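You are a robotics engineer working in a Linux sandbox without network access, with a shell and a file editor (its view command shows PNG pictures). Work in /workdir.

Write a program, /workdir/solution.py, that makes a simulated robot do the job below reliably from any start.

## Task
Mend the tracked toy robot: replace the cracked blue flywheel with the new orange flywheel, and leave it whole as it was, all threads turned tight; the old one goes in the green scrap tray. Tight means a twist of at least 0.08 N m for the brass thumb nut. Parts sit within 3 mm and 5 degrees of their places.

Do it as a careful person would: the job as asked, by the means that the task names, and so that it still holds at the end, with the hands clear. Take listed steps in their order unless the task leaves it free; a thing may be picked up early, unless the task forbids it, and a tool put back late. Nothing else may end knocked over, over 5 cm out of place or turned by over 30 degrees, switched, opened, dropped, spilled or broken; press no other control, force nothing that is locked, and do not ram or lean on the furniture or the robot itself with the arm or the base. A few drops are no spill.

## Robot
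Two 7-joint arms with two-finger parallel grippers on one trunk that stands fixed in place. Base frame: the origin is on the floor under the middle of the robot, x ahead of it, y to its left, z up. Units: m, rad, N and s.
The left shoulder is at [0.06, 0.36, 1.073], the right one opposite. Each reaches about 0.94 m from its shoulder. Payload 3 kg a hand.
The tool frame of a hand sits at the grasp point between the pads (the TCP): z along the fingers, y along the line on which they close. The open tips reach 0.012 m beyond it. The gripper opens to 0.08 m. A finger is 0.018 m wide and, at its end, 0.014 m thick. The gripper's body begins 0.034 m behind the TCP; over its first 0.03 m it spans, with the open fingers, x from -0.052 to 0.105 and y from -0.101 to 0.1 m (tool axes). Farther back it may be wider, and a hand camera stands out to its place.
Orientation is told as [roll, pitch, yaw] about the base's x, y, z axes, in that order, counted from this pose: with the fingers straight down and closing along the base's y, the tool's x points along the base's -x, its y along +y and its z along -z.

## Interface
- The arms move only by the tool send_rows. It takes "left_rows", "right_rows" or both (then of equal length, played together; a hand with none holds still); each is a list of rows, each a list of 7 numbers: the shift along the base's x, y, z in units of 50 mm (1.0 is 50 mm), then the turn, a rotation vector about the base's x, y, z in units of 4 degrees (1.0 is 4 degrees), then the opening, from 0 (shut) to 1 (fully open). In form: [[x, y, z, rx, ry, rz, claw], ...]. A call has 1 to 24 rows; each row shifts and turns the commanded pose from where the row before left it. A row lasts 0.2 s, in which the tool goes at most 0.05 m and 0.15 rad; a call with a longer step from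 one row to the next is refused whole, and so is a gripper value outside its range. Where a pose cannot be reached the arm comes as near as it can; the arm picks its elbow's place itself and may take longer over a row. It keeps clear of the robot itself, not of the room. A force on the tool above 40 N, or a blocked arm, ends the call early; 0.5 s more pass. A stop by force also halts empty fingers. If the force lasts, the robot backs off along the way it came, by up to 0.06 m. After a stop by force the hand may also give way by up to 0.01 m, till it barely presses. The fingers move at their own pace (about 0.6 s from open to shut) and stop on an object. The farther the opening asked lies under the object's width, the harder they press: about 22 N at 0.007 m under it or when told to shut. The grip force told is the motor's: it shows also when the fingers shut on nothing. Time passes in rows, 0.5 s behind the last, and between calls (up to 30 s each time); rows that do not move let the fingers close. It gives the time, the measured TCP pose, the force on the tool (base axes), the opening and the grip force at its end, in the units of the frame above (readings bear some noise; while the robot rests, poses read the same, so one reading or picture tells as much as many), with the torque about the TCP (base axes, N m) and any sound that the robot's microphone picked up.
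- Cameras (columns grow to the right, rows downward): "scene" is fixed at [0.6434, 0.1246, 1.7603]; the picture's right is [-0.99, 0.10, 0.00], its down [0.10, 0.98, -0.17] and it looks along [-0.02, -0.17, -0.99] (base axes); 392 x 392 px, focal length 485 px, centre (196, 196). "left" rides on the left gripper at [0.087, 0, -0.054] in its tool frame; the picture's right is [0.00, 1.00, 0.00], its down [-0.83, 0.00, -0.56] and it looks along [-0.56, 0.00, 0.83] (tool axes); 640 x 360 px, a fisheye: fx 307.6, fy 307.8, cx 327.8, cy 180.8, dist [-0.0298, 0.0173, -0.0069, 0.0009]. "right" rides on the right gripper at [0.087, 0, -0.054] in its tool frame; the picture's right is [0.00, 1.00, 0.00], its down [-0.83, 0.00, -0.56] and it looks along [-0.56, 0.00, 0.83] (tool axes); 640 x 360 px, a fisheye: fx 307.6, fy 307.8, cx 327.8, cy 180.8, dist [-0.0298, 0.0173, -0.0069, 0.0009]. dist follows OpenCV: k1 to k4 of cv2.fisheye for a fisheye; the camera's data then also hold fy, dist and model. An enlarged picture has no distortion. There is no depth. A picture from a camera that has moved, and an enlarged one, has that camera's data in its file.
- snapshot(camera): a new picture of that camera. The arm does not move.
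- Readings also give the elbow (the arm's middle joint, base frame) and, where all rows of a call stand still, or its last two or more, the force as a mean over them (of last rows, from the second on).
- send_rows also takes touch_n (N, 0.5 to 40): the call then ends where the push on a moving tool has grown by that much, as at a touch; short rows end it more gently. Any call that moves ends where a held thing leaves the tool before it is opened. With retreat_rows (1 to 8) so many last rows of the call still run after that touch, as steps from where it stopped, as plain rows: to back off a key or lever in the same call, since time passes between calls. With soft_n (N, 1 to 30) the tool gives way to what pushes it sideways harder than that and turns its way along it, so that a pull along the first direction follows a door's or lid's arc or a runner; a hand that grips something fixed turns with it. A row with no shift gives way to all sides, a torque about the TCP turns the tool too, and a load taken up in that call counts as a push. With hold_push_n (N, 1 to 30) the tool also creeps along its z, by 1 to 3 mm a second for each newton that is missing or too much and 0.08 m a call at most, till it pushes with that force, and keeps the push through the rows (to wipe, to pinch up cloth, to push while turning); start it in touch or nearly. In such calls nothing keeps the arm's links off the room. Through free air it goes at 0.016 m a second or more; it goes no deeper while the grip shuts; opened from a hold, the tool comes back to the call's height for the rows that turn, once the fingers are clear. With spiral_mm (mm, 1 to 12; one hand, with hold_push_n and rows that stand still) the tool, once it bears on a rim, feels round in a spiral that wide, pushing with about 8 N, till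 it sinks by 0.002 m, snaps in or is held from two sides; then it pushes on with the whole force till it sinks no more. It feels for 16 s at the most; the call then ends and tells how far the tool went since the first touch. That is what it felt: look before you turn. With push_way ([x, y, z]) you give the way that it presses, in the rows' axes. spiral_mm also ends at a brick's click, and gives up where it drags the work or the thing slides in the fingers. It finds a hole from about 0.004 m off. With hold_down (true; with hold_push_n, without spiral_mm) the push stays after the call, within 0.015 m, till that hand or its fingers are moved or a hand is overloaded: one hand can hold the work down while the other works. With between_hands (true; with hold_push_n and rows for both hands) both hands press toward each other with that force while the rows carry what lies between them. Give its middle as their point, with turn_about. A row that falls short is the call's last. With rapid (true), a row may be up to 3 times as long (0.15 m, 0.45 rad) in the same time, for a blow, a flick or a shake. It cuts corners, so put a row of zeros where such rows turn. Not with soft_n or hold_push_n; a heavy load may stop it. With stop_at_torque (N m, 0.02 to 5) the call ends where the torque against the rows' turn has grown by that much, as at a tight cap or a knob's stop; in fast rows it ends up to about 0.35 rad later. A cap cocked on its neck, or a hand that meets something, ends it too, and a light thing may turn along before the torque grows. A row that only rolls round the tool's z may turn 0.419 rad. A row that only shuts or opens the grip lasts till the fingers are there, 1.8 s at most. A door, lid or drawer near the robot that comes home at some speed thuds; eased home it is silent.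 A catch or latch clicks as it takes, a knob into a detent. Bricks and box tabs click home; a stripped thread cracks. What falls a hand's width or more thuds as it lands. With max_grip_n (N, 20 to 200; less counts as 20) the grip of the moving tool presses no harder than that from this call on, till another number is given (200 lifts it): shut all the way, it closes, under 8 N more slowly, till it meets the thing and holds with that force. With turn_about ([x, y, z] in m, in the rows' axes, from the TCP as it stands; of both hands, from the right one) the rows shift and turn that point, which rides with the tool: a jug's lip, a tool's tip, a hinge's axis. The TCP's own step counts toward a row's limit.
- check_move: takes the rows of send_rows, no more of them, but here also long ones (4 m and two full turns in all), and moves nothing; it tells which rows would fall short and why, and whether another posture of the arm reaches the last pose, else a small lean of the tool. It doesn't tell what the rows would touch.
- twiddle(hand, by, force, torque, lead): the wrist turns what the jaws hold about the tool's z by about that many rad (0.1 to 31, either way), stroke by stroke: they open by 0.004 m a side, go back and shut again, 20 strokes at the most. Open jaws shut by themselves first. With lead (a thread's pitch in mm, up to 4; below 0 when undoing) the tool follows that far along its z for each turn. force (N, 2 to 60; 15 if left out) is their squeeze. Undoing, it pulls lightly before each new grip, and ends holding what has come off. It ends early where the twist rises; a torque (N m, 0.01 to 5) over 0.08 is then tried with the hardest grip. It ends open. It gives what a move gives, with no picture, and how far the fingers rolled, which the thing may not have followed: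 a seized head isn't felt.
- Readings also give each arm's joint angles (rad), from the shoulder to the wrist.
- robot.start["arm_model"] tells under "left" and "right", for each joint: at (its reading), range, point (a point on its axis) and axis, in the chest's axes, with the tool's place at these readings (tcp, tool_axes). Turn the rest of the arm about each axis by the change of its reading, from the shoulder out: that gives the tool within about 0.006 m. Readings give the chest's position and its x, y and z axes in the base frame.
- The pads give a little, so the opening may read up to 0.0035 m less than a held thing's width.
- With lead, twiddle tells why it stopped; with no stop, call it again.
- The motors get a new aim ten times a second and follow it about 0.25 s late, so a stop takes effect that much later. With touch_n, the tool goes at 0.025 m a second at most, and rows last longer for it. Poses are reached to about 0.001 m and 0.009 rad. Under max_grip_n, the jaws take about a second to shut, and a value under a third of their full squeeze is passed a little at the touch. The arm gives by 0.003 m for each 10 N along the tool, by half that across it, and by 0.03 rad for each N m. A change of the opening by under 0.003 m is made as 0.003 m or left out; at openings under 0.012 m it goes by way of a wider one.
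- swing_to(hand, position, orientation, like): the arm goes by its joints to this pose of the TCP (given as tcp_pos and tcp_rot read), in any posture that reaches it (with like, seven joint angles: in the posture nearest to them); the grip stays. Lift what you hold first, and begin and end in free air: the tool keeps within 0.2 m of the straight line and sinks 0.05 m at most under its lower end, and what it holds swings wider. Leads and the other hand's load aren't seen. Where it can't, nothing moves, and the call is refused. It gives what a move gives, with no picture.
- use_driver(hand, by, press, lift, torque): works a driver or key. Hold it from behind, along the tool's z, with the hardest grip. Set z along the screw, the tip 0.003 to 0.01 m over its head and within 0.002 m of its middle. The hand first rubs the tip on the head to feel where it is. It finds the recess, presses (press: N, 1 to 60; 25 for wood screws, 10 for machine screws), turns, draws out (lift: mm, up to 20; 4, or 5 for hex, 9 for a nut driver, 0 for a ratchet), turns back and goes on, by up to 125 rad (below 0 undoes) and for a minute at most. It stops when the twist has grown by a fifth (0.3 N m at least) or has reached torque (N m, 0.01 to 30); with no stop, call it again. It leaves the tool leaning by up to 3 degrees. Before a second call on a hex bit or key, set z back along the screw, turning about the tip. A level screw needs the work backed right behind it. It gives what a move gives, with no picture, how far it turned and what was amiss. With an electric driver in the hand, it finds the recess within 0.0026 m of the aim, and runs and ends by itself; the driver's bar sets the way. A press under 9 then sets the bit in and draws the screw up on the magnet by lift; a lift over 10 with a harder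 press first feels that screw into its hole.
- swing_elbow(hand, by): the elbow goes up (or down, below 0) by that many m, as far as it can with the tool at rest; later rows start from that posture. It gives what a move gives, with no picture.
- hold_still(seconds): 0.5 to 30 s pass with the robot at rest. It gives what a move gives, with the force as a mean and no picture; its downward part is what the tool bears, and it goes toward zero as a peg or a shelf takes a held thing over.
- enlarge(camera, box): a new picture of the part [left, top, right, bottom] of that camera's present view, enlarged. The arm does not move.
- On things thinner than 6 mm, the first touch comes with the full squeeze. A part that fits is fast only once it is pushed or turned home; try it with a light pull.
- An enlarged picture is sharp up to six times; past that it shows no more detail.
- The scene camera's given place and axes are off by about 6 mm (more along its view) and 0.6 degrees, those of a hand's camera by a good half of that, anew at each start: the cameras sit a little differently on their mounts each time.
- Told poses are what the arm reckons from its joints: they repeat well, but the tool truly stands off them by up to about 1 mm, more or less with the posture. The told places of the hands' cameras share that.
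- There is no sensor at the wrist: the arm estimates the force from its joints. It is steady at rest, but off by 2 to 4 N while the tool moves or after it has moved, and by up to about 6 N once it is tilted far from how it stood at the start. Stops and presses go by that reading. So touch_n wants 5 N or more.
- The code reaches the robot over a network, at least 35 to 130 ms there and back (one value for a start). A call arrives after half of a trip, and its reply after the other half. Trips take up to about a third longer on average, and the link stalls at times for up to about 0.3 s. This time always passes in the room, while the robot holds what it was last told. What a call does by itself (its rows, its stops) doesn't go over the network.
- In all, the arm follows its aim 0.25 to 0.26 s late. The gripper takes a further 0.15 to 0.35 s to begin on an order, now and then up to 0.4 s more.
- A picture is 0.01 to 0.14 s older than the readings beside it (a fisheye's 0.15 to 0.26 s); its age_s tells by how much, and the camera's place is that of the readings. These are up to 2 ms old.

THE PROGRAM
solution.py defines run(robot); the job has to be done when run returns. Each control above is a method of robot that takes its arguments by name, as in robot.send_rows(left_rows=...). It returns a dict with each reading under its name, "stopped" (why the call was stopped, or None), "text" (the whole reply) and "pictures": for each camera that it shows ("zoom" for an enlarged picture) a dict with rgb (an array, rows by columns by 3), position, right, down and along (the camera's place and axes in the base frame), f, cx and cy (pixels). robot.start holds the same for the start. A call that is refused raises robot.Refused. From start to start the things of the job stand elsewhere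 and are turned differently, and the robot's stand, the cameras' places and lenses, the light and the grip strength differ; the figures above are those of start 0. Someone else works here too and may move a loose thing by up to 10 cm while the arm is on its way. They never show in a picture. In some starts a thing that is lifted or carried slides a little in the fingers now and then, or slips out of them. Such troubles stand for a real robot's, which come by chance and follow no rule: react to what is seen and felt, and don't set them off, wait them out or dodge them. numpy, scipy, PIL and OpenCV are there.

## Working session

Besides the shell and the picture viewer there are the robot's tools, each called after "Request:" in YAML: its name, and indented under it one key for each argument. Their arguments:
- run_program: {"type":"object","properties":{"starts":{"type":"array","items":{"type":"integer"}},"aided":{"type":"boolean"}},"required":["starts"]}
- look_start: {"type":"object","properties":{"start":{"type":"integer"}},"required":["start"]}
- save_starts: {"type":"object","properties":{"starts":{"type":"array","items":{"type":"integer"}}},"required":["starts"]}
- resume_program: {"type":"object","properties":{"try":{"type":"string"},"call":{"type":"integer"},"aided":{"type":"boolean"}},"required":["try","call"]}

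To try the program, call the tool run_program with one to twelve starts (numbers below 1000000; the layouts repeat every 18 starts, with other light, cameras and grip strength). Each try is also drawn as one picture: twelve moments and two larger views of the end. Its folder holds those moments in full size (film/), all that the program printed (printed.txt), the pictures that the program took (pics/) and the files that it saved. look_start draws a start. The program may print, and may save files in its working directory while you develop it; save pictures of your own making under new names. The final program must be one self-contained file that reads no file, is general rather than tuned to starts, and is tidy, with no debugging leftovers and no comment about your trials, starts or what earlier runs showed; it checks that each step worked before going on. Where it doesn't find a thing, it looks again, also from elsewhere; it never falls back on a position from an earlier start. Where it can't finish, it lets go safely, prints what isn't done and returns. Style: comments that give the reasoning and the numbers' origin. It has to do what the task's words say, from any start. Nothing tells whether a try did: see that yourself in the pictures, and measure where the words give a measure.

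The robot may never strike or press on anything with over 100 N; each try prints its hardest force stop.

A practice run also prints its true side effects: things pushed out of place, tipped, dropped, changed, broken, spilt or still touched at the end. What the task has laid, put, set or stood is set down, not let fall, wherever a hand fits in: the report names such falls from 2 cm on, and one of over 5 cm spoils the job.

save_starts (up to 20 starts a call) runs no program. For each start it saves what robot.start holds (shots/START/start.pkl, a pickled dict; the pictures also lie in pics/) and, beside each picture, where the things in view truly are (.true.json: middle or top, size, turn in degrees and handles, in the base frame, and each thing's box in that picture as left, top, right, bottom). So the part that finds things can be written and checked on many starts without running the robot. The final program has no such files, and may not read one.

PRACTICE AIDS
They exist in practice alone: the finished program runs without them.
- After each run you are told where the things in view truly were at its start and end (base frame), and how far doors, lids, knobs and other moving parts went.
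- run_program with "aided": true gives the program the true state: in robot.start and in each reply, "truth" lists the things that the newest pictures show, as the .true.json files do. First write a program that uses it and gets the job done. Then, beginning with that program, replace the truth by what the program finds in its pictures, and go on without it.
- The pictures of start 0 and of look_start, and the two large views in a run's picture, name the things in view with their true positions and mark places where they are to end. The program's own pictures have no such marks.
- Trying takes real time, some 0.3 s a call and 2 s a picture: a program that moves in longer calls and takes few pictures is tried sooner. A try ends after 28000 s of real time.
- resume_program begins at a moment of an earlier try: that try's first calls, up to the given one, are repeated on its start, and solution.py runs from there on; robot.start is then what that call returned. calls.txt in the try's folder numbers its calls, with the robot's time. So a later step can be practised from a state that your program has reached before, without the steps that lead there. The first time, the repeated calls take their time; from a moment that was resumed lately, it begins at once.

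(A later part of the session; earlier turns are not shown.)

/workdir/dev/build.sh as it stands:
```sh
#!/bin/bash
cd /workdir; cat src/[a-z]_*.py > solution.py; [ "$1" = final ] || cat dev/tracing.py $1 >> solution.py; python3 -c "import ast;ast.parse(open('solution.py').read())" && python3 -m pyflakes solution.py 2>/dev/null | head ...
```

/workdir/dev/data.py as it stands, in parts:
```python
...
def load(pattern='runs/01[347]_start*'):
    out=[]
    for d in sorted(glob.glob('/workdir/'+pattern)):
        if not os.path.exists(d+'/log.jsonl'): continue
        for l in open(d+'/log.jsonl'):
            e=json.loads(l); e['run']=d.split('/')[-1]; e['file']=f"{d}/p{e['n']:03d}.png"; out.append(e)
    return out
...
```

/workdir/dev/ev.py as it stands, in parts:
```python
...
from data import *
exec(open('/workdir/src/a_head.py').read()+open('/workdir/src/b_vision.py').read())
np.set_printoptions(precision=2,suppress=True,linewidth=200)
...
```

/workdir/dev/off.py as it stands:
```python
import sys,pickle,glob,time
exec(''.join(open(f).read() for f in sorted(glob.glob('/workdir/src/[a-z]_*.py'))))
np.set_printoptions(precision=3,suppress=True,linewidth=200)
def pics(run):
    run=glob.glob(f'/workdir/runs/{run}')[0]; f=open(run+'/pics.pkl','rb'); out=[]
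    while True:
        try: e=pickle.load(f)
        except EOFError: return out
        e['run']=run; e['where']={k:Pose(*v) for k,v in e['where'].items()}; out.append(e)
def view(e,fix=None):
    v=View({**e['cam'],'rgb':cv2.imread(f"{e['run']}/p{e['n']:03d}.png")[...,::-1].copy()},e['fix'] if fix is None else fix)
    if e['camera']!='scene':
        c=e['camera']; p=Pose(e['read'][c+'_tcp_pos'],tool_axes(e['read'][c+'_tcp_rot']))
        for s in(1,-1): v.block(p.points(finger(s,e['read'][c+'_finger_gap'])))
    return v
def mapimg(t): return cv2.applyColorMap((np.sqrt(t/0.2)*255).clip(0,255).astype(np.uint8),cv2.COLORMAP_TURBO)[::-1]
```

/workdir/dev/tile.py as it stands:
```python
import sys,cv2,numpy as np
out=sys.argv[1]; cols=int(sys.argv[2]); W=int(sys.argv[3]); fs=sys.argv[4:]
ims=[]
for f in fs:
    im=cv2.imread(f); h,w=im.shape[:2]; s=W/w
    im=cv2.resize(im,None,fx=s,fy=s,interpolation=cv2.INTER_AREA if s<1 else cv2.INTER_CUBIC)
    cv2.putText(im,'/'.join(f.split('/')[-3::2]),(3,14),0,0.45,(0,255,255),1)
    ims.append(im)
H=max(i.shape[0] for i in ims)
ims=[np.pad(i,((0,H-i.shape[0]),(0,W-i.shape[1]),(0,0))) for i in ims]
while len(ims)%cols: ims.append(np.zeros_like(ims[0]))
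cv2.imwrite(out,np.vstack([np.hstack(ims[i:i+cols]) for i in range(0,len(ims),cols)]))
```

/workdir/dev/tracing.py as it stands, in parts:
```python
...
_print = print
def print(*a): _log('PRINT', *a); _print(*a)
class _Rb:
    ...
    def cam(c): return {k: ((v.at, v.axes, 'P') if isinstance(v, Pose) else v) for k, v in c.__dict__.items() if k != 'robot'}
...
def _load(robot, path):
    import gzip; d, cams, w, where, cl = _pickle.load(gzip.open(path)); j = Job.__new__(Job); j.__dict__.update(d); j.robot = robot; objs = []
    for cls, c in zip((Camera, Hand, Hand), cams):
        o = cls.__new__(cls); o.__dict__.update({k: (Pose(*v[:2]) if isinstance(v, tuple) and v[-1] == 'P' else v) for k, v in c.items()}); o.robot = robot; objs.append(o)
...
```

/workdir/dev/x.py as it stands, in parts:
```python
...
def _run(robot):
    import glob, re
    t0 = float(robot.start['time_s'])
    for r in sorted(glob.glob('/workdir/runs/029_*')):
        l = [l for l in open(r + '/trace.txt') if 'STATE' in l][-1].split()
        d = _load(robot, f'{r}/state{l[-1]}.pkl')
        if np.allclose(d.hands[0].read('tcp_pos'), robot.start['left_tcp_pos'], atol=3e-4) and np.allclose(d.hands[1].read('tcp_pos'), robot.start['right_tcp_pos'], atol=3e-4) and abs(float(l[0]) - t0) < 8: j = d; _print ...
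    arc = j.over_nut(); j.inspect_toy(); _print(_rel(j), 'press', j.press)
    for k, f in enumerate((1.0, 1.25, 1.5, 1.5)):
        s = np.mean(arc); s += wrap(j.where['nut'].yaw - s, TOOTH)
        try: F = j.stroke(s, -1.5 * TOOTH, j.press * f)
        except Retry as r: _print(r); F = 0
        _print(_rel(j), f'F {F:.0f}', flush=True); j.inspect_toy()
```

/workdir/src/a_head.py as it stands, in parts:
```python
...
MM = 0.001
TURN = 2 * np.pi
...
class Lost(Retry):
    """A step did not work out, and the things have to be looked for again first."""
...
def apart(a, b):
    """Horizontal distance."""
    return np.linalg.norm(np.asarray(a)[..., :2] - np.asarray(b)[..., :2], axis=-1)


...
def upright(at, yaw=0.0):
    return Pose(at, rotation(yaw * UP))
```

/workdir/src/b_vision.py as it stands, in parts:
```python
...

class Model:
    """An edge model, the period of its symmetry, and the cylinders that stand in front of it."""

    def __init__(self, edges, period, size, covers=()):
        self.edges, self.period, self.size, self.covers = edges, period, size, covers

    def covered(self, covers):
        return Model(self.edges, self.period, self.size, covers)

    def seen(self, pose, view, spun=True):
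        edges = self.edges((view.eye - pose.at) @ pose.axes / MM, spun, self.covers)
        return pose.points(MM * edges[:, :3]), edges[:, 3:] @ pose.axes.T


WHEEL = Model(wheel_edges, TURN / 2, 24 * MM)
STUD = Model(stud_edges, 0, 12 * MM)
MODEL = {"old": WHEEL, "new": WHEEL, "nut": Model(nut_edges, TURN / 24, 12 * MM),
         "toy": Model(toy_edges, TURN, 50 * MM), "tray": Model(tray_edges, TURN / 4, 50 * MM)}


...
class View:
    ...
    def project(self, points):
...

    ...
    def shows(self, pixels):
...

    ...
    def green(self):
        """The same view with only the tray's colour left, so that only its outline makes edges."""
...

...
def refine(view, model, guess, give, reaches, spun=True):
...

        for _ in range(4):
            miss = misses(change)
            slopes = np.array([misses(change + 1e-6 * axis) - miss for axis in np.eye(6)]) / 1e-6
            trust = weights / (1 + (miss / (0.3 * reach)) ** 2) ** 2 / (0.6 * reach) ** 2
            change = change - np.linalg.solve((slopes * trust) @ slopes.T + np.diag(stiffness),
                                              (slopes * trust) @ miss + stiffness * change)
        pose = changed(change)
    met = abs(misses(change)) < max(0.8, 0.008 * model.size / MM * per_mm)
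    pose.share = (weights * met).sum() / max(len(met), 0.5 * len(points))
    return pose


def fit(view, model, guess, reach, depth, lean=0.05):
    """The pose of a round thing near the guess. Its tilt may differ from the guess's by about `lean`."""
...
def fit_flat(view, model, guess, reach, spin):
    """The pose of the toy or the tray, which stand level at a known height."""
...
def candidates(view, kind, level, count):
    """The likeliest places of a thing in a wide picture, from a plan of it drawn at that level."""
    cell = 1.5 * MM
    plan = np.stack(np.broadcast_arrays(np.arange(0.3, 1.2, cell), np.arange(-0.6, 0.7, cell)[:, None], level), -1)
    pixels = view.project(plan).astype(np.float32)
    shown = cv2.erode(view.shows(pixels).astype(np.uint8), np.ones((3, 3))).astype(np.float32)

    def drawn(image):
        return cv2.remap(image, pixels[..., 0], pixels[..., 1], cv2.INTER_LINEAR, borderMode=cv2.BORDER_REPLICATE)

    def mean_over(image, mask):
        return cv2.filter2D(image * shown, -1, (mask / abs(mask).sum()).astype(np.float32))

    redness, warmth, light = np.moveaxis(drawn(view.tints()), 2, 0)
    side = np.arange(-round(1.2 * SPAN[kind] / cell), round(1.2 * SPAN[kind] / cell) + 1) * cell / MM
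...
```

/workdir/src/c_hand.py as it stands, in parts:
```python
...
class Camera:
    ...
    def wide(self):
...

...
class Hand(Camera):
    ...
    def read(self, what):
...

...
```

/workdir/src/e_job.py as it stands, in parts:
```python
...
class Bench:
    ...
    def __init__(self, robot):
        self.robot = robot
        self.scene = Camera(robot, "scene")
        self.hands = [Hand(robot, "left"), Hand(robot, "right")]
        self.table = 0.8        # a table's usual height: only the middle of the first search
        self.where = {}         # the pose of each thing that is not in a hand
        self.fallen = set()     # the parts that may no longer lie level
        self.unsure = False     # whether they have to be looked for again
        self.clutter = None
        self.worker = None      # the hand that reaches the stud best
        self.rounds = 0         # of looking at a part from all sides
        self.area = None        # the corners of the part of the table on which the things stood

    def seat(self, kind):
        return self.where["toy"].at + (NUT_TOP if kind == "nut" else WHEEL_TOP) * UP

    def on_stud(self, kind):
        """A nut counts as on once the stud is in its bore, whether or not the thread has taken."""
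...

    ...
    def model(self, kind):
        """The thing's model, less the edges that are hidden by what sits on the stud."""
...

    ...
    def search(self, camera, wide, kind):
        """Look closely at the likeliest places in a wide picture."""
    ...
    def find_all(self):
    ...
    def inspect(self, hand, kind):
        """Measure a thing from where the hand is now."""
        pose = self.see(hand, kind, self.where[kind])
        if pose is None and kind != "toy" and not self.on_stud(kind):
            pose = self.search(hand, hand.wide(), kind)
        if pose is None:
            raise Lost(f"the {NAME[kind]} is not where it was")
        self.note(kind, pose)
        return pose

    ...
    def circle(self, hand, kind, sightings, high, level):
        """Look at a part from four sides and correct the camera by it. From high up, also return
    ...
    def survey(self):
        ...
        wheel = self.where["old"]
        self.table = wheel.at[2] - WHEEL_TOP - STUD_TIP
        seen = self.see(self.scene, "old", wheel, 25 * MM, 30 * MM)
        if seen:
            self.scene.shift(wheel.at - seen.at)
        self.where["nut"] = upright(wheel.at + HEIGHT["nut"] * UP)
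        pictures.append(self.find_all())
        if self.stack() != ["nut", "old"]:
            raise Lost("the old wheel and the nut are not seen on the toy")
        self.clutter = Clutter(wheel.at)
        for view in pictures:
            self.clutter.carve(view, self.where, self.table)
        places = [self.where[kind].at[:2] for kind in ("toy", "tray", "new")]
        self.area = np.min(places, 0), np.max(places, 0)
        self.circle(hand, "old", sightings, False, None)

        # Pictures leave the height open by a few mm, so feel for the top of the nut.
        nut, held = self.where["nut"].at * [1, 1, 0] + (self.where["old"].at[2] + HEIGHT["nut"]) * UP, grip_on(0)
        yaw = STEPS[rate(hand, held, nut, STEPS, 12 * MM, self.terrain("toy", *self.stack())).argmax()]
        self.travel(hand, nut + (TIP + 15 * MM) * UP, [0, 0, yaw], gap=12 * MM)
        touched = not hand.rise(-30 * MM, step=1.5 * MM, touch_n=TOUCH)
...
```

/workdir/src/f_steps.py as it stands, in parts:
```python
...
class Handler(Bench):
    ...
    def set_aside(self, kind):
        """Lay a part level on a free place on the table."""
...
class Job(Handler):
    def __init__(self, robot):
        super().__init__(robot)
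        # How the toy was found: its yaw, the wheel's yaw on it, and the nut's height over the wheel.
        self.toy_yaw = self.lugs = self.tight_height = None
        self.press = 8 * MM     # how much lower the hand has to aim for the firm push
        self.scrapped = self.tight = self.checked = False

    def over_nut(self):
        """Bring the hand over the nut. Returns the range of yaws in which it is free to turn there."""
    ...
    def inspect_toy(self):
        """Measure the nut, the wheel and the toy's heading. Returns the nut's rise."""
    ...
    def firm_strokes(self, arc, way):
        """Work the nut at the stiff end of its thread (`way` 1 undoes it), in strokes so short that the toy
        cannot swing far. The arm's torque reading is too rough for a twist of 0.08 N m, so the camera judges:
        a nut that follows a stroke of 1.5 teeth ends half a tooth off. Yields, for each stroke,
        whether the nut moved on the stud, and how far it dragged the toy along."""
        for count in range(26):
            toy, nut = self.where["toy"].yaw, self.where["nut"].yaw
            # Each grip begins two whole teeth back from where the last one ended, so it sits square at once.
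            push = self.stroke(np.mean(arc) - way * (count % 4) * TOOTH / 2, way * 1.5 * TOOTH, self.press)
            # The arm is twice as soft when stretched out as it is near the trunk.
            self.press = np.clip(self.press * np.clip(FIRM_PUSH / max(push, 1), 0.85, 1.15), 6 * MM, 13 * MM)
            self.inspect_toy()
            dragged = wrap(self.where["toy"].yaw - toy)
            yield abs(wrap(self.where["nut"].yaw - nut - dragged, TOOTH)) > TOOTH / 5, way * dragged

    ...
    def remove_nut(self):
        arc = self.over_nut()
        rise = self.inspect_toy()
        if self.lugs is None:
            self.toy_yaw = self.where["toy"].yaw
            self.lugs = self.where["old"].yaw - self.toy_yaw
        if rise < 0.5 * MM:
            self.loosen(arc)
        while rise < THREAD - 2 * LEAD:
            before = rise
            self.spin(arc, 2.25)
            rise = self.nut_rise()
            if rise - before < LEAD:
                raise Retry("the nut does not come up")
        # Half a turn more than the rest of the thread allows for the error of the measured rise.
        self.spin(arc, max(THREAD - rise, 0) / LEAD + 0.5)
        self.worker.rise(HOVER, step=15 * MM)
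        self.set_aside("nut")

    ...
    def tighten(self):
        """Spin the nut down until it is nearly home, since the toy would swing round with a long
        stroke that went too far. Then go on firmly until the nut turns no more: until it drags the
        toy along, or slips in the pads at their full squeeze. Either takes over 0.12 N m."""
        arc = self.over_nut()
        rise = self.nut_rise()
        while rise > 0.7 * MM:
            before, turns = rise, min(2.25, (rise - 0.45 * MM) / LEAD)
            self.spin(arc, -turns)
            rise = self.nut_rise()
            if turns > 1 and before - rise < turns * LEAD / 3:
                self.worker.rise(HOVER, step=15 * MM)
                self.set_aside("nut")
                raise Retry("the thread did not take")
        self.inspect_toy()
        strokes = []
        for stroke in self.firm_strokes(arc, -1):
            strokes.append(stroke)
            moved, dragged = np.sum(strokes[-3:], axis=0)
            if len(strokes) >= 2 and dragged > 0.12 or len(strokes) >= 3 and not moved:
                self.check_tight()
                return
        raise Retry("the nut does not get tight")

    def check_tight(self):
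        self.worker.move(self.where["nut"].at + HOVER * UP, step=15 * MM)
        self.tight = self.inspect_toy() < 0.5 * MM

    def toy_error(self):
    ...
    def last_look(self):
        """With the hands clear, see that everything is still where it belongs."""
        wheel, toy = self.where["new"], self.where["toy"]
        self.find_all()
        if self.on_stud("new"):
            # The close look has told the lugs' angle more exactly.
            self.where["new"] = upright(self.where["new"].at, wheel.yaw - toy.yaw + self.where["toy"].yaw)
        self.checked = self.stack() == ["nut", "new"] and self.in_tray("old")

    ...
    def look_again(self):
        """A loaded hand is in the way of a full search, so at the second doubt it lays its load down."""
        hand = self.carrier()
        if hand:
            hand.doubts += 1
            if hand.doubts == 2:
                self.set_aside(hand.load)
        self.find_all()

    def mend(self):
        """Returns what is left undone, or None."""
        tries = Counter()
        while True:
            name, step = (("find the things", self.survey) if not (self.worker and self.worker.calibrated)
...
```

```bash
cd /workdir; sed -n 172,200p runs/024_start0/trace.txt | cut -c1-150; python3 dev/tile.py dev/t.png 3 420 runs/024_start0/p06{3,4,5,6,7}.png
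```

```text
 361.7 PRINT Trying to put on the new wheel: the orange flywheel could not be seen from enough sides.
 361.7 back_off
 361.7 find_all
 367.2   find toy pic75
 367.2     fit_flat pic76 toy <[0.8199, -0.1316, 0.8675] yaw -118.6 tilt 0.0 s 0.88> off [0.8, 1.1, -0.1]
 367.2     -> <[0.8199, -0.1316, 0.8675] yaw -118.6 tilt 0.0 s 0.88>
 367.2   find tray pic75
 367.2     fit_flat pic tray <[0.6946, -0.0025, 0.8008] yaw 3.4 tilt 0.0 s 0.50> off [1.8, 1.6, 0.1]
 367.2     -> <[0.6946, -0.0025, 0.8008] yaw 3.4 tilt 0.0 s 0.50>
 367.2   find nut pic75
 367.2     fit pic78 nut <[0.691, -0.1175, 0.8177] yaw -29.8 tilt 0.9 s 0.72> off [0.5, 2.6, 3.0]
 367.2     -> <[0.691, -0.1175, 0.8177] yaw -29.8 tilt 0.9 s 0.72>
 367.2   find old pic75
 367.2     fit pic79 wheel <[0.6962, -0.0022, 0.8148] yaw 76.6 tilt 0.5 s 0.91> off [1.7, 1.4, 0.5]
 367.2     -> <[0.6962, -0.0022, 0.8148] yaw 76.6 tilt 0.5 s 0.91>
 367.2   find new pic75
 367.2     not in view
 367.2     fit pic80 wheel <[0.702, 0.1941, 0.8103] yaw 50.9 tilt 2.1 s 0.84> off [1.5, 2.1, -25.3]
 367.2     -> <[0.702, 0.1941, 0.8103] yaw 50.9 tilt 2.1 s 0.84>
 367.2   -> pic75
 367.2 mount new 3.1612
 367.2   take new [Place([0.82, -0.132, 0.857])]
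 367.2     choose_grip new [Place([0.82, -0.132, 0.857])] -> None
 367.2   set_aside new
 367.2     take new [Place([0.675, 0.135, 0.811]) Place([0.69, 0.12, 0.811]) Place([0.675, 0.12, 0.811])]
 367.2       choose_grip new [Place([0.675, 0.135, 0.811]) Place([0.69, 0.12, 0.811]) Place([0.675, 0.12, 0.811])] -> Grip(left lean 0.00 yaw -1.73 w 
 367.2       close_on new Grip(left lean 0.00 yaw -1.73 w 0.048)
 373.6         fit pic81 wheel <[0.7008, 0.1936, 0.8103] yaw 51.8 tilt 0.1 s 0.86> off [-1.2, -0.5, -0.3]
 377.1         fit pic82 wheel <[0.7005, 0.1936, 0.8105] yaw 52.3 tilt 0.1 s 0.82> off [-0.3, 0.0, 0.2]
```

View /workdir/dev/t.png

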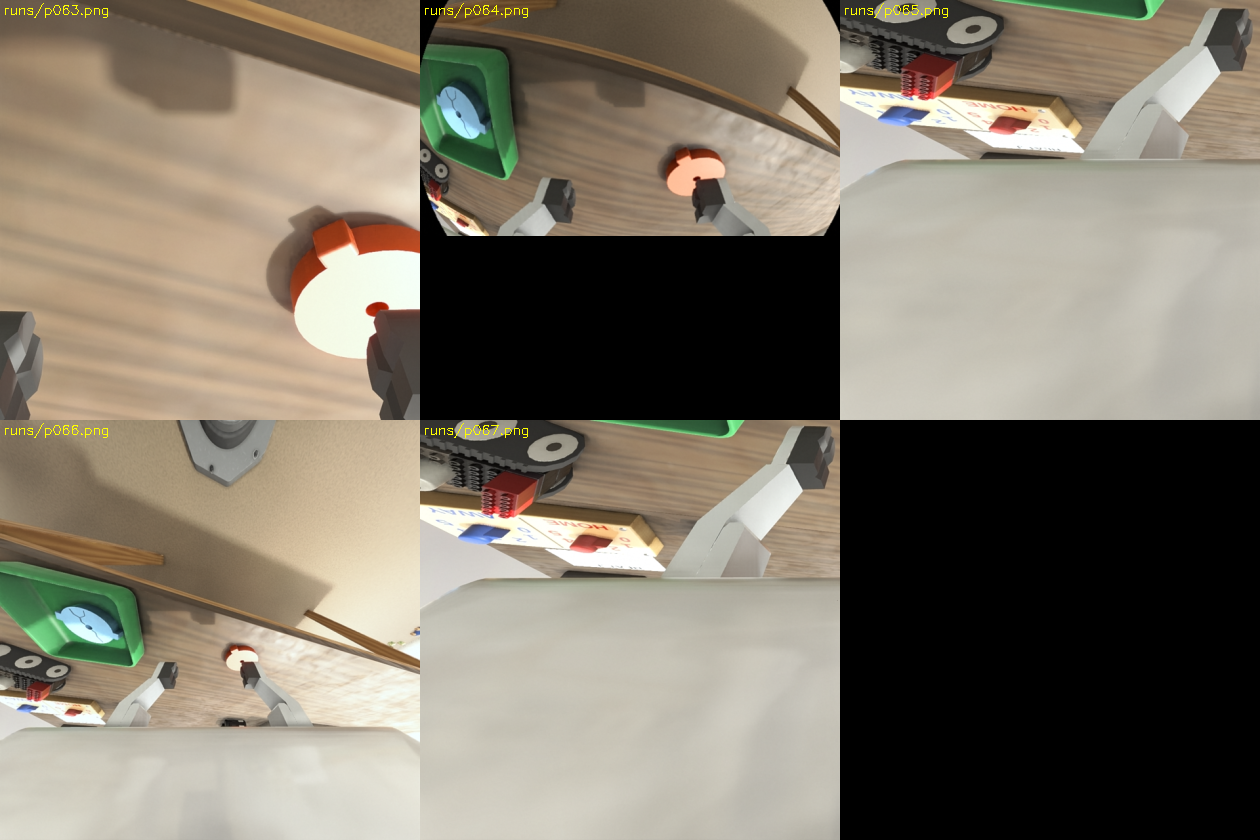

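Request:
resume_program:
  try: "029_start30"
  call: 304
  aided: true

```text
start 30: the program ran to its end; ended at 456 s after 0 calls; force stops 0; side effects: none; picture: runs/030_start30/film.png
truly, at the start (base frame, m): tracked toy robot middle [0.68, -0.011, 0.833], turned -155.0 degrees; orange flywheel middle [0.732, 0.138, 0.805], turned -6.0 degrees; brass thumb nut middle [0.685, -0.009, 0.863], turned -155.0 degrees; cracked blue flywheel middle [0.685, -0.01, 0.851], turned -155.0 degrees; green scrap tray top [0.64, -0.18, 0.804], turned -87.0 degrees; green scrap tray middle [0.64, -0.18, 0.813], turned -87.0 degrees; blue armour brick middle [0.841, 0.325, 0.842], turned 10.0 degrees; blue score dial middle [0.853, -0.219, 0.817], turned to 0.0 degrees (shut 0.0, open 200.0); white flipper toy robot rear wheels middle [0.844, 0.325, 0.811], turned to -0.0 degrees (shut 0.0, open 360.0); white flipper toy robot middle [0.881, 0.332, 0.819], turned 10.0 degrees; red score dial middle [0.853, -0.127, 0.817], turned to 0.0 degrees (shut 0.0, open 200.0); grey scoop of the white robot middle [0.898, 0.335, 0.824], turned to -0.0 degrees (shut 0.0, open 70.0); white flipper toy robot front wheels middle [0.888, 0.333, 0.811], turned to -0.0 degrees (shut 0.0, open 360.0); trophy cup middle [0.835, 0.0, 0.853], turned -100.0 degrees
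truly, at the end (base frame, m): tracked toy robot middle [0.679, -0.012, 0.833], turned -163.0 degrees; orange flywheel middle [0.683, -0.011, 0.851], turned 16.0 degrees; brass thumb nut middle [0.683, -0.011, 0.863], turned 83.0 degrees; cracked blue flywheel middle [0.642, -0.179, 0.809], turned -153.0 degrees; green scrap tray top [0.64, -0.18, 0.804], turned -87.0 degrees; green scrap tray middle [0.64, -0.18, 0.813], turned -87.0 degrees
truly, parts that move: blue score dial turns from 0 (shut) to 200 (open) degrees: 0 at the start, 0 to 0 on the way, 0 at the end; white flipper toy robot rear wheels turns from 0 (shut) to 360 (open) degrees: -0 at the start, -0 to -0 on the way, -0 at the end; red score dial turns from 0 (shut) to 200 (open) degrees: 0 at the start, 0 to 0 on the way, 0 at the end; grey scoop of the white robot turns from 0 (shut) to 70 (open) degrees: -0 at the start, -0 to -0 on the way, -0 at the end; white flipper toy robot front wheels turns from 0 (shut) to 360 (open) degrees: -0 at the start, -0 to -0 on the way, -0 at the end; dial turns from 0 (shut) to 355 (open) degrees: 0 at the start, 0 to 0 on the way, 0 at the end
Traceback (most recent call last):
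  File "solution.py", line 1866, in run
    try: _run(_Rb(robot))
         ~~~~^^^^^^^^^^^^
  File "solution.py", line 1893, in _run
    arc = j.over_nut(); j.inspect_toy(); _print(_rel(j), 'press', j.press)
          ^
UnboundLocalError: cannot access local variable 'j' where it is not associated with a value
```

Request:
resume_program:
  try: "029_start24"
  call: 239
  aided: true

```text
start 24: the program ran to its end; ended at 374 s after 0 calls; force stops 0; side effects: none; picture: runs/031_start24/film.png
truly, at the start (base frame, m): tracked toy robot middle [0.595, 0.141, 0.833], turned -159.0 degrees; orange flywheel middle [0.599, 0.27, 0.805], turned -131.0 degrees; brass thumb nut middle [0.6, 0.143, 0.863], turned -159.0 degrees; cracked blue flywheel middle [0.6, 0.143, 0.851], turned -159.0 degrees; green scrap tray top [0.59, -0.08, 0.804], turned -87.0 degrees; green scrap tray middle [0.59, -0.08, 0.813], turned -87.0 degrees; blue score dial middle [0.803, -0.119, 0.817], turned to 0.0 degrees (shut 0.0, open 200.0); red score dial middle [0.803, -0.027, 0.817], turned to 0.0 degrees (shut 0.0, open 200.0); trophy cup middle [0.785, 0.1, 0.853], turned -100.0 degrees; blue armour brick middle [0.791, 0.425, 0.842], turned 10.0 degrees; index card middle [0.95, -0.07, 0.8], turned -87.0 degrees; white flipper toy robot rear wheels middle [0.794, 0.425, 0.811], turned to -0.0 degrees (shut 0.0, open 360.0); white flipper toy robot middle [0.831, 0.432, 0.819], turned 10.0 degrees
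truly, at the end (base frame, m): tracked toy robot middle [0.595, 0.141, 0.833], turned -173.0 degrees; orange flywheel middle [0.599, 0.141, 0.851], turned -171.0 degrees; brass thumb nut middle [0.599, 0.141, 0.863], turned -25.0 degrees; cracked blue flywheel middle [0.591, -0.078, 0.809], turned -168.0 degrees; green scrap tray top [0.59, -0.08, 0.804], turned -87.0 degrees
truly, parts that move: blue score dial turns from 0 (shut) to 200 (open) degrees: 0 at the start, 0 to 0 on the way, 0 at the end; red score dial turns from 0 (shut) to 200 (open) degrees: 0 at the start, 0 to 0 on the way, 0 at the end; white flipper toy robot rear wheels turns from 0 (shut) to 360 (open) degrees: -0 at the start, -0 to -0 on the way, -0 at the end; grey scoop of the white robot turns from 0 (shut) to 70 (open) degrees: -0 at the start, -0 to -0 on the way, -0 at the end; white flipper toy robot front wheels turns from 0 (shut) to 360 (open) degrees: -0 at the start, -0 to -0 on the way, -0 at the end
Traceback (most recent call last):
  File "solution.py", line 1866, in run
    try: _run(_Rb(robot))
         ~~~~^^^^^^^^^^^^
  File "solution.py", line 1893, in _run
    arc = j.over_nut(); j.inspect_toy(); _print(_rel(j), 'press', j.press)
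          ^
UnboundLocalError: cannot access local variable 'j' where it is not associated with a value
```

```bash
cd /workdir; python3 - <<'E'
s=open('dev/x.py').read()
a=s.index("    t0 = float(robot.start['time_s'])"); b=s.index("    arc = j.over_nut()")
s=s[:a]+'''    t0 = float(robot.start['time_s'])
    r = min(glob.glob('/workdir/runs/029_*'), key=lambda r: abs(float(open(r + '/calls.txt').read().split('\\n')[-2].split()[1]) - t0))
    l = [l for l in open(r + '/trace.txt') if 'STATE' in l][-1].split()
    j = _load(robot, f'{r}/state{l[-1]}.pkl'); _print(r)
'''+s[b:]
open('dev/x.py','w').write(s)
E
tail -c 60 runs/029_start30/calls.txt | od -c | tail -3; dev/build.sh dev/x.py
```

```text
0000040   e   n   l   a   r   g   e  \n   3   0   4       4   5   6   .
0000060   3       s       e   n   l   a   r   g   e  \n
0000074
1897 solution.py
```

Request:
resume_program:
  try: "029_start30"
  call: 304
  aided: true

```text
start 30: the program ran to its end; ended at 481 s after 28 calls; force stops 1, the hardest at 40 N; side effects: flywheel is still touched; picture: runs/032_start30/film.png
truly, at the start (base frame, m): tracked toy robot middle [0.68, -0.011, 0.833], turned -155.0 degrees; orange flywheel middle [0.732, 0.138, 0.805], turned -6.0 degrees; brass thumb nut middle [0.685, -0.009, 0.863], turned -155.0 degrees; cracked blue flywheel middle [0.685, -0.01, 0.851], turned -155.0 degrees; green scrap tray top [0.64, -0.18, 0.804], turned -87.0 degrees; green scrap tray middle [0.64, -0.18, 0.813], turned -87.0 degrees; blue armour brick middle [0.841, 0.325, 0.842], turned 10.0 degrees; blue score dial middle [0.853, -0.219, 0.817], turned to 0.0 degrees (shut 0.0, open 200.0); white flipper toy robot rear wheels middle [0.844, 0.325,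 0.811], turned to -0.0 degrees (shut 0.0, open 360.0); white flipper toy robot middle [0.881, 0.332, 0.819], turned 10.0 degrees; red score dial middle [0.853, -0.127, 0.817], turned to 0.0 degrees (shut 0.0, open 200.0); grey scoop of the white robot middle [0.898, 0.335, 0.824], turned to -0.0 degrees (shut 0.0, open 70.0); white flipper toy robot front wheels middle [0.888, 0.333, 0.811], turned to -0.0 degrees (shut 0.0, open 360.0); trophy cup middle [0.835, 0.0, 0.853], turned -100.0 degrees
truly, at the end (base frame, m): tracked toy robot middle [0.673, -0.013, 0.833], turned -172.0 degrees; orange flywheel middle [0.677, -0.013, 0.851], turned -4.0 degrees; brass thumb nut middle [0.677, -0.013, 0.863], turned 74.0 degrees; cracked blue flywheel middle [0.642, -0.179, 0.809], turned -153.0 degrees; green scrap tray top [0.64, -0.18, 0.804], turned -87.0 degrees; trophy cup middle [0.835, 0.0, 0.853], turned -100.0 degrees; green scrap tray middle [0.64, -0.18, 0.813], turned -87.0 degrees; red score dial middle [0.853, -0.127, 0.817], turned to 0.0 degrees (shut 0.0, open 200.0); blue score dial middle [0.853, -0.219, 0.817], turned to 0.0 degrees (shut 0.0, open 200.0); index card middle [1.0, -0.17, 0.8], turned -87.0 degrees; white flipper toy robot rear wheels middle [0.844, 0.325, 0.811], turned to -0.0 degrees (shut 0.0, open 360.0); white flipper toy robot middle [0.881, 0.332, 0.819], turned 10.0 degrees; marker pen middle [1.08, -0.065, 0.809], turned -8.0 degrees; grey scoop of the white robot middle [0.898, 0.335, 0.824], turned to -0.0 degrees (shut 0.0, open 70.0)
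truly, parts that move: blue score dial turns from 0 (shut) to 200 (open) degrees: 0 at the start, 0 to 0 on the way, 0 at the end; white flipper toy robot rear wheels turns from 0 (shut) to 360 (open) degrees: -0 at the start, -0 to -0 on the way, -0 at the end; red score dial turns from 0 (shut) to 200 (open) degrees: 0 at the start, 0 to 0 on the way, 0 at the end; grey scoop of the white robot turns from 0 (shut) to 70 (open) degrees: -0 at the start, -0 to -0 on the way, -0 at the end; white flipper toy robot front wheels turns from 0 (shut) to 360 (open) degrees: -0 at the start, -0 to -0 on the way, -0 at the end
/workdir/runs/029_start30
n-114 t-163 press 0.010512082489878545
n-113 t-171 F 9
n-114 t-172 F 15
the hand was stopped while it turned the nut
n-114 t-172 F 0
n-114 t-172 F 19
```

Request:
resume_program:
  try: "029_start24"
  call: 239
  aided: true

```text
start 24: the program ran to its end; ended at 400 s after 28 calls; force stops 1, the hardest at 44 N; side effects: none; picture: runs/033_start24/film.png
truly, at the start (base frame, m): tracked toy robot middle [0.595, 0.141, 0.833], turned -159.0 degrees; orange flywheel middle [0.599, 0.27, 0.805], turned -131.0 degrees; brass thumb nut middle [0.6, 0.143, 0.863], turned -159.0 degrees; cracked blue flywheel middle [0.6, 0.143, 0.851], turned -159.0 degrees; green scrap tray top [0.59, -0.08, 0.804], turned -87.0 degrees; green scrap tray middle [0.59, -0.08, 0.813], turned -87.0 degrees; blue score dial middle [0.803, -0.119, 0.817], turned to 0.0 degrees (shut 0.0, open 200.0); red score dial middle [0.803, -0.027, 0.817], turned to 0.0 degrees (shut 0.0, open 200.0); trophy cup middle [0.785, 0.1, 0.853], turned -100.0 degrees; blue armour brick middle [0.791, 0.425, 0.842], turned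 10.0 degrees; index card middle [0.95, -0.07, 0.8], turned -87.0 degrees; white flipper toy robot rear wheels middle [0.794, 0.425, 0.811], turned to -0.0 degrees (shut 0.0, open 360.0); white flipper toy robot middle [0.831, 0.432, 0.819], turned 10.0 degrees
truly, at the end (base frame, m): tracked toy robot middle [0.6, 0.149, 0.833], turned 171.0 degrees; orange flywheel middle [0.604, 0.148, 0.851], turned 166.0 degrees; brass thumb nut middle [0.604, 0.148, 0.863], turned -40.0 degrees; cracked blue flywheel middle [0.591, -0.078, 0.809], turned -168.0 degrees; green scrap tray top [0.59, -0.08, 0.804], turned -87.0 degrees; trophy cup middle [0.785, 0.1, 0.853], turned -100.0 degrees; green scrap tray middle [0.59, -0.08, 0.813], turned -87.0 degrees; red score dial middle [0.803, -0.027, 0.817], turned to 0.0 degrees (shut 0.0, open 200.0); blue score dial middle [0.803, -0.119, 0.817], turned to 0.0 degrees (shut 0.0, open 200.0); index card middle [0.95, -0.07, 0.8], turned -87.0 degrees; marker pen middle [1.03, 0.035, 0.809], turned -8.0 degrees
truly, parts that move: blue score dial turns from 0 (shut) to 200 (open) degrees: 0 at the start, 0 to 0 on the way, 0 at the end; red score dial turns from 0 (shut) to 200 (open) degrees: 0 at the start, 0 to 0 on the way, 0 at the end; white flipper toy robot rear wheels turns from 0 (shut) to 360 (open) degrees: -0 at the start, -0 to -0 on the way, -0 at the end; white flipper toy robot front wheels turns from 0 (shut) to 360 (open) degrees: -0 at the start, -0 to -0 on the way, -0 at the end; grey scoop of the white robot turns from 0 (shut) to 70 (open) degrees: -0 at the start, -0 to -0 on the way, -0 at the end
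/workdir/runs/029_start24
n148 t-173 press 0.009133568666284453
n149 t-175 F 14
n150 t-175 F 16
n149 t178 F 17
the hand was stopped while it turned the nut
n149 t171 F 0
```

```bash
cd /workdir; for s in 22 23 24 25 26 27 28 29 30; do grep -E "stroke -?[0-9]+ -?22 press" runs/029_start$s/trace.txt | awk '{printf "%s/%s ", $6,$8} END{print ""}'; done
python3 - <<'E'
import re,glob,numpy as np,collections
d=collections.defaultdict(list)
for r in glob.glob('runs/029_*'):
    import pickle
    f=open(r+'/pics.pkl','rb'); cam={}
    while True:
        try: e=pickle.load(f); cam[e['n']]=e['camera']
        except EOFError: break
    for l in open(r+'/trace.txt'):
        m=re.search(r'fit(_flat)? pic(\d*) (\w+) <.* s ([\d.]+)>',l)
        if m: d[m[3], 'scene' if m[2] and cam[int(m[2])]=='scene' else 'hand' if m[2] else '?'].append((float(m[4]),r[-2:],m[2]))
for k,v in d.items(): v.sort(); print(k,len(v),'median',v[len(v)//2][0],v[:9])
E
```

```text
8.0/12 9.2/16 8.8/15 8.6/14 9.3/15 9.4/17 8.5/13 9.8/12 
8.0/13 9.0/16 8.7/16 7.9/14 8.2/14 9.1/15 9.1/13 10.2/13 11.5/13 13.0/16 11.8/16 10.9/8 
8.0/14 8.6/17 7.7/14 8.1/15 8.1/15 8.0/15 7.9/16 7.2/14 7.8/14 8.1/15 7.9/10 
8.0/9 9.2/15 9.4/14 9.7/17 8.8/16 8.4/14 8.7/13 10.0/16 9.2/16 8.8/13 9.9/17 8.7/15 8.7/10 
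8.0/8 9.2/11 10.6/13 12.0/14 13.0/18 11.1/15 11.3/19 9.6/13 11.1/12 12.8/15 
8.0/13 9.2/14 10.1/17 9.0/15 9.3/14 9.6/16 8.9/15 9.1/12 10.4/17 9.2/14 10.1/15 10.3/14 10.8/13 -1.0/-2 
8.0/15 7.8/14 8.1/14 8.8/13 10.0/17 8.7/11 10.1/15 9.9/15 9.9/17 8.6/13 9.8/12 -1.0/-1 
8.0/13 9.2/16 8.6/15 8.8/10 10.1/14 10.8/12 12.4/14 13.0/15 12.8/14 13.0/16 11.8/14 12.6/14 13.0/15 
8.0/10 9.2/12 10.6/14 11.8/14 12.6/19 10.7/13 12.3/13 13.0/22 11.1/18 9.4/15 9.4/14 10.4/15 10.3/17 9.1/13 
('wheel', 'scene') 57 median 0.84 [(0.22, '28', '17'), (0.72, '22', '2'), (0.73, '25', '11'), (0.74, '22', '11'), (0.74, '23', '2'), (0.74, '26', '11'), (0.75, '26', '2'), (0.75, '29', '2'), (0.76, '24', '2')]
('wheel', 'hand') 420 median 0.83 [(0.67, '23', '81'), (0.68, '26', '30'), (0.68, '28', '27'), (0.69, '28', '4'), (0.7, '24', '6'), (0.7, '26', '4'), (0.7, '26', '6'), (0.7, '26', '79'), (0.7, '29', '65')]
('toy', 'scene') 19 median 0.93 [(0.77, '23', '13'), (0.81, '23', '90'), (0.84, '30', '13'), (0.85, '25', '88'), (0.88, '25', '13'), (0.9, '22', '98'), (0.91, '24', '13'), (0.91, '30', '106'), (0.92, '28', '13')]
('tray', '?') 28 median 0.76 [(0.51, '29', ''), (0.52, '29', ''), (0.54, '22', ''), (0.54, '28', ''), (0.54, '28', ''), (0.54, '29', ''), (0.57, '30', ''), (0.58, '30', ''), (0.59, '22', '')]
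('nut', 'scene') 19 median 0.8 [(0.69, '27', '95'), (0.69, '30', '108'), (0.7, '28', '91'), (0.72, '24', '15'), (0.74, '22', '100'), (0.74, '24', '86'), (0.77, '25', '90'), (0.78, '25', '15'), (0.79, '26', '15')]
('nut', 'hand') 306 median 0.88 [(0.77, '22', '24'), (0.77, '22', '26'), (0.77, '22', '79'), (0.77, '22', '81'), (0.77, '22', '83'), (0.77, '23', '26'), (0.77, '23', '69'), (0.77, '23', '77'), (0.78, '22', '73')]
('toy', 'hand') 160 median 0.89 [(0.58, '30', '63'), (0.63, '26', '80'), (0.65, '22', '61'), (0.66, '22', '78'), (0.68, '23', '51'), (0.69, '26', '82'), (0.71, '26', '88'), (0.73, '22', '94'), (0.73, '29', '87')]
('stud', 'hand') 9 median 0.9 [(0.83, '22', '59'), (0.84, '29', '47'), (0.87, '26', '61'), (0.88, '23', '49'), (0.9, '25', '49'), (0.91, '27', '47'), (0.91, '28', '48'), (0.92, '30', '61'), (0.95, '24', '47')]
```

```bash
cd /workdir; grep -H "fit_flat pic tray" runs/029_start{22,28,29,30}/trace.txt | cut -c1-150; cat > dev/m5.py <<'E'
exec(open('/workdir/dev/off.py').read())
ims=[]
for run in ('029_start22','029_start28','029_start29'):
    P=pics(run)
    for e in P:
        if e['camera']=='scene' and e['how']=='close' and 'toy' in e['where']:
            v=view(e); t=e['where'].get('tray') or P[-1]['where']['tray']
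            if np.linalg.norm(v.project(t.at)-v.size/2)<40:
                g=v.green(); p=fit_flat(g,MODEL['tray'],t,12*MM,0.6); print(run,e['n'],p.at,p.share)
                pts,_=MODEL['tray'].seen(p,v)
                for im in (v.rgb,g.rgb):
                    im=im.copy()
                    for q in v.project(pts): cv2.circle(im,tuple(int(round(x)) for x in q),1,(255,0,0),-1)
                    ims.append(cv2.resize(im,(420,420))[...,::-1])
                break
cv2.imwrite('dev/t.png',np.vstack([np.hstack(ims[0::2]),np.hstack(ims[1::2])]))
E
python3 dev/m5.py
```

```text
runs/029_start22/trace.txt:  28.7       fit_flat pic tray <[0.7393, -0.13, 0.7975] yaw 2.6 tilt 0.0 s 0.54> off [-0.2, -1.0, 0.2]
runs/029_start22/trace.txt: 223.1     fit_flat pic tray <[0.7425, -0.1295, 0.8004] yaw 2.8 tilt 0.0 s 0.84> off [3.1, 0.5, -0.0]
runs/029_start22/trace.txt: 408.7       fit_flat pic tray <[0.7393, -0.1299, 0.8007] yaw 3.0 tilt 0.0 s 0.59> off [-3.1, -0.4, 0.3]
runs/029_start28/trace.txt:  27.7       fit_flat pic tray <[0.6904, -0.2295, 0.7989] yaw 3.1 tilt 0.0 s 0.54> off [1.9, -1.5, 0.1]
runs/029_start28/trace.txt: 197.2     fit_flat pic tray <[0.6896, -0.23, 0.8007] yaw 3.0 tilt 0.0 s 0.96> off [-0.8, -0.6, 0.3]
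runs/029_start28/trace.txt: 387.3       fit_flat pic tray <[0.6903, -0.2303, 0.8008] yaw 2.9 tilt 0.0 s 0.54> off [0.7, -0.2, 0.1]
runs/029_start29/trace.txt:  26.9       fit_flat pic tray <[0.6402, -0.129, 0.7998] yaw 3.4 tilt 0.0 s 0.54> off [1.2, -3.0, 0.0]
runs/029_start29/trace.txt: 188.9     fit_flat pic tray <[0.6402, -0.1291, 0.8005] yaw 2.9 tilt 0.0 s 1.00> off [-0.0, -0.1, 0.5]
runs/029_start29/trace.txt: 342.9     fit_flat pic tray <[0.6399, -0.1292, 0.8005] yaw 2.7 tilt 0.0 s 0.52> off [-0.3, -0.1, -0.0]
runs/029_start29/trace.txt: 411.5       fit_flat pic tray <[0.6399, -0.1293, 0.8005] yaw 2.7 tilt 0.0 s 0.51> off [0.0, -0.0, -0.0]
runs/029_start30/trace.txt:  28.4       fit_flat pic tray <[0.6423, -0.1795, 0.7965] yaw 3.6 tilt 0.0 s 0.58> off [0.3, -1.0, 0.2]
runs/029_start30/trace.txt: 216.1     fit_flat pic tray <[0.6402, -0.1807, 0.8008] yaw 3.1 tilt 0.0 s 0.95> off [-2.1, -1.2, 0.1]
runs/029_start30/trace.txt: 455.3       fit_flat pic tray <[0.6417, -0.1796, 0.801] yaw 3.2 tilt 0.0 s 0.57> off [1.5, 1.1, 0.2]
029_start22 14 [ 0.739 -0.129  0.801] 0.9058043
029_start28 14 [ 0.69  -0.23   0.801] 0.55597246
029_start29 14 [ 0.64  -0.129  0.801] 0.51848376
```

View /workdir/dev/t.png

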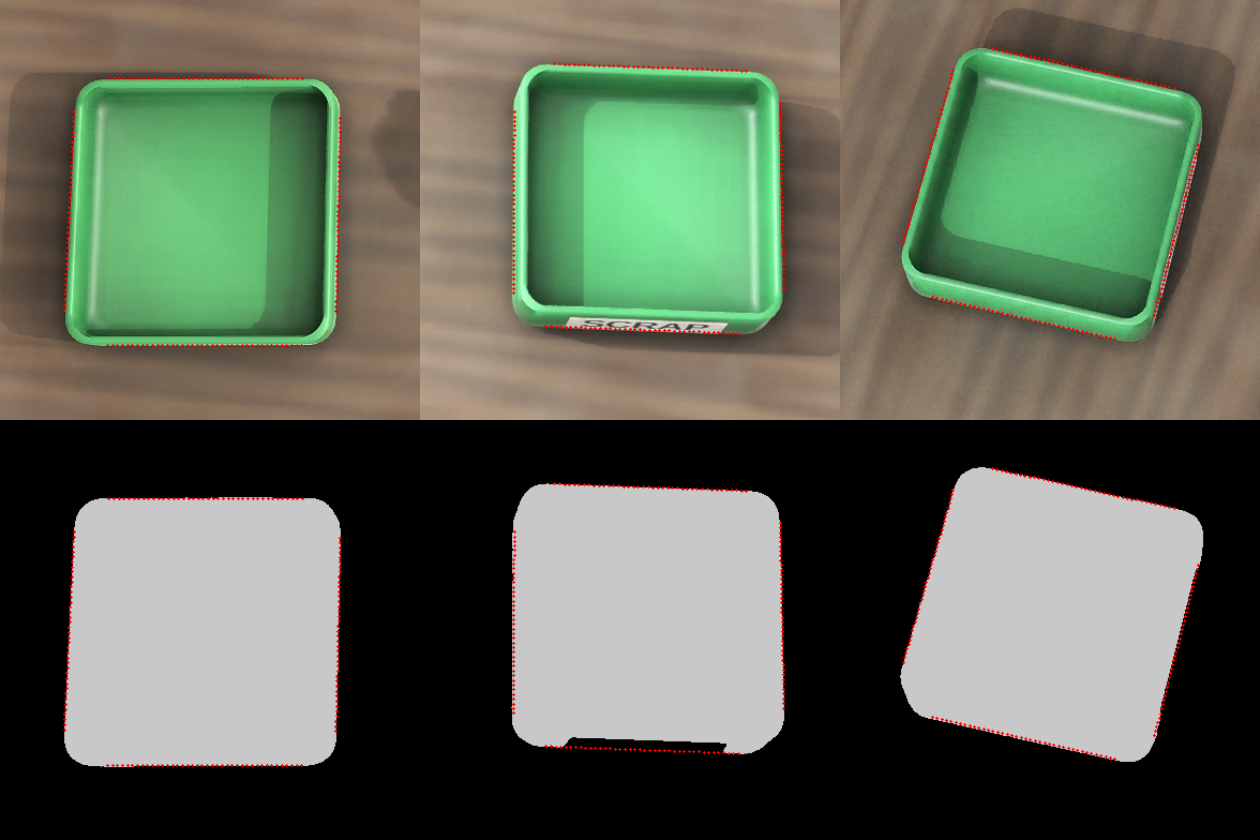

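```bash
cd /workdir; cat > dev/ed.py <<'E'
def sub(f, *pairs):
    p='/workdir/src/'+f; s=open(p).read()
    for a,b in zip(pairs[::2],pairs[1::2]):
        assert s.count(a)==1,(f,s.count(a),a)
        s=s.replace(a,b)
    open(p,'w').write(s)
E
python3 - <<'E'
exec(open('dev/ed.py').read())
sub('b_vision.py',
'''class Model:
    """An edge model, the period of its symmetry, and the cylinders that stand in front of it."""

    def __init__(self, edges, period, size, covers=()):
        self.edges, self.period, self.size, self.covers = edges, period, size, covers

    def covered(self, covers):
        return Model(self.edges, self.period, self.size, covers)
''','''class Model(namedtuple("Model", "edges period size tolerance covers", defaults=[()])):
    """An edge model, the period of its symmetry, its radius, how far its edges may be from the true
    ones, and the cylinders that stand in front of it."""

    def covered(self, covers):
        return self._replace(covers=covers)
''',
'''WHEEL = Model(wheel_edges, TURN / 2, 24 * MM)
STUD = Model(stud_edges, 0, 12 * MM)
MODEL = {"old": WHEEL, "new": WHEEL, "nut": Model(nut_edges, TURN / 24, 12 * MM),
         "toy": Model(toy_edges, TURN, 50 * MM), "tray": Model(tray_edges, TURN / 4, 50 * MM)}
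''','''WHEEL = Model(wheel_edges, TURN / 2, 24 * MM, 0.2 * MM)
STUD = Model(stud_edges, 0, 12 * MM, 0.1 * MM)
MODEL = {"old": WHEEL, "new": WHEEL,
         "nut": Model(nut_edges, TURN / 24, 12 * MM, 0.1 * MM),
         "toy": Model(toy_edges, TURN, 50 * MM, 0.4 * MM),
         "tray": Model(tray_edges, TURN / 4, 50 * MM, 1.2 * MM)}
''',
"max(0.8, 0.008 * model.size / MM * per_mm)","max(0.8, model.tolerance / MM * per_mm)",
'''    shown = cv2.erode(view.shows(pixels).astype(np.uint8), np.ones((3, 3))).astype(np.float32)
''','''    steep = apart(plan, view.eye) < 1.5 * (view.eye[2] - level)     # seen any flatter, all shapes are alike
    shown = cv2.erode((view.shows(pixels) & steep).astype(np.uint8), np.ones((3, 3))).astype(np.float32)
''')
sub('e_job.py',
'''        if pose is None and kind != "toy" and not self.on_stud(kind):
            pose = self.search(hand, hand.wide(), kind)
''','',
'''        self.area = None        # the corners of the part of the table on which the things stood
''','''        self.area = None        # the corners of the part of the table on which the things stood
        self.toy_yaw = None     # as the toy was found
        self.lugs = None        # the old wheel's yaw on the toy
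''',
'''            raise Lost("the old wheel and the nut are not seen on the toy")
''','''            raise Lost("the old wheel and the nut are not seen on the toy")
        # Looking straight down, the scene camera tells these angles best.
        self.toy_yaw = self.where["toy"].yaw
        self.lugs = self.where["old"].yaw - self.toy_yaw
''')
sub('f_steps.py',
'''        # How the toy was found: its yaw, the wheel's yaw on it, and the nut's height over the wheel.
        self.toy_yaw = self.lugs = self.tight_height = None
        self.press = 8 * MM     # how much lower the hand has to aim for the firm push
''','''        self.tight_height = None    # of the nut over the wheel, as it was found
        self.press = 8 * MM         # how much lower the hand has to aim for the firm push
''',
'''        if self.lugs is None:
            self.toy_yaw = self.where["toy"].yaw
            self.lugs = self.where["old"].yaw - self.toy_yaw
''','',
"6 * MM, 13 * MM)","6 * MM, 11.5 * MM)",
'''            moved, dragged = np.sum(strokes[-3:], axis=0)
            if len(strokes) >= 2 and dragged > 0.12 or len(strokes) >= 3 and not moved:
''','''            moved, dragged = np.transpose(strokes)
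            if len(strokes) >= 2 and dragged[-3:].sum() > 0.12 or len(strokes) >= 4 and not moved[-4:].any():
''',
'''        self.tight = self.inspect_toy() < 0.5 * MM
''','''        self.tight, self.checked = self.inspect_toy() < 0.5 * MM, False
''',
'''        wheel, toy = self.where["new"], self.where["toy"]
        self.find_all()
        if self.on_stud("new"):
            # The close look has told the lugs' angle more exactly.
            self.where["new"] = upright(self.where["new"].at, wheel.yaw - toy.yaw + self.where["toy"].yaw)
''','''        self.look_again()
''',
'''                self.set_aside(hand.load)
        self.find_all()
''','''                self.set_aside(hand.load)
        toy = self.where["toy"]
        self.find_all()
        # The work hardly shifts the toy. If someone else has moved it, that is not to be undone.
        if apart(self.where["toy"].at, toy.at) > 20 * MM:
            self.toy_yaw += self.where["toy"].yaw - toy.yaw
''')
E
dev/build.sh; python3 dev/m5.py
```

```text
1868 solution.py
029_start22 14 [ 0.739 -0.129  0.801] 0.99950963
029_start28 14 [ 0.69  -0.23   0.801] 0.7996257
029_start29 14 [ 0.64  -0.129  0.801] 0.9994892
```

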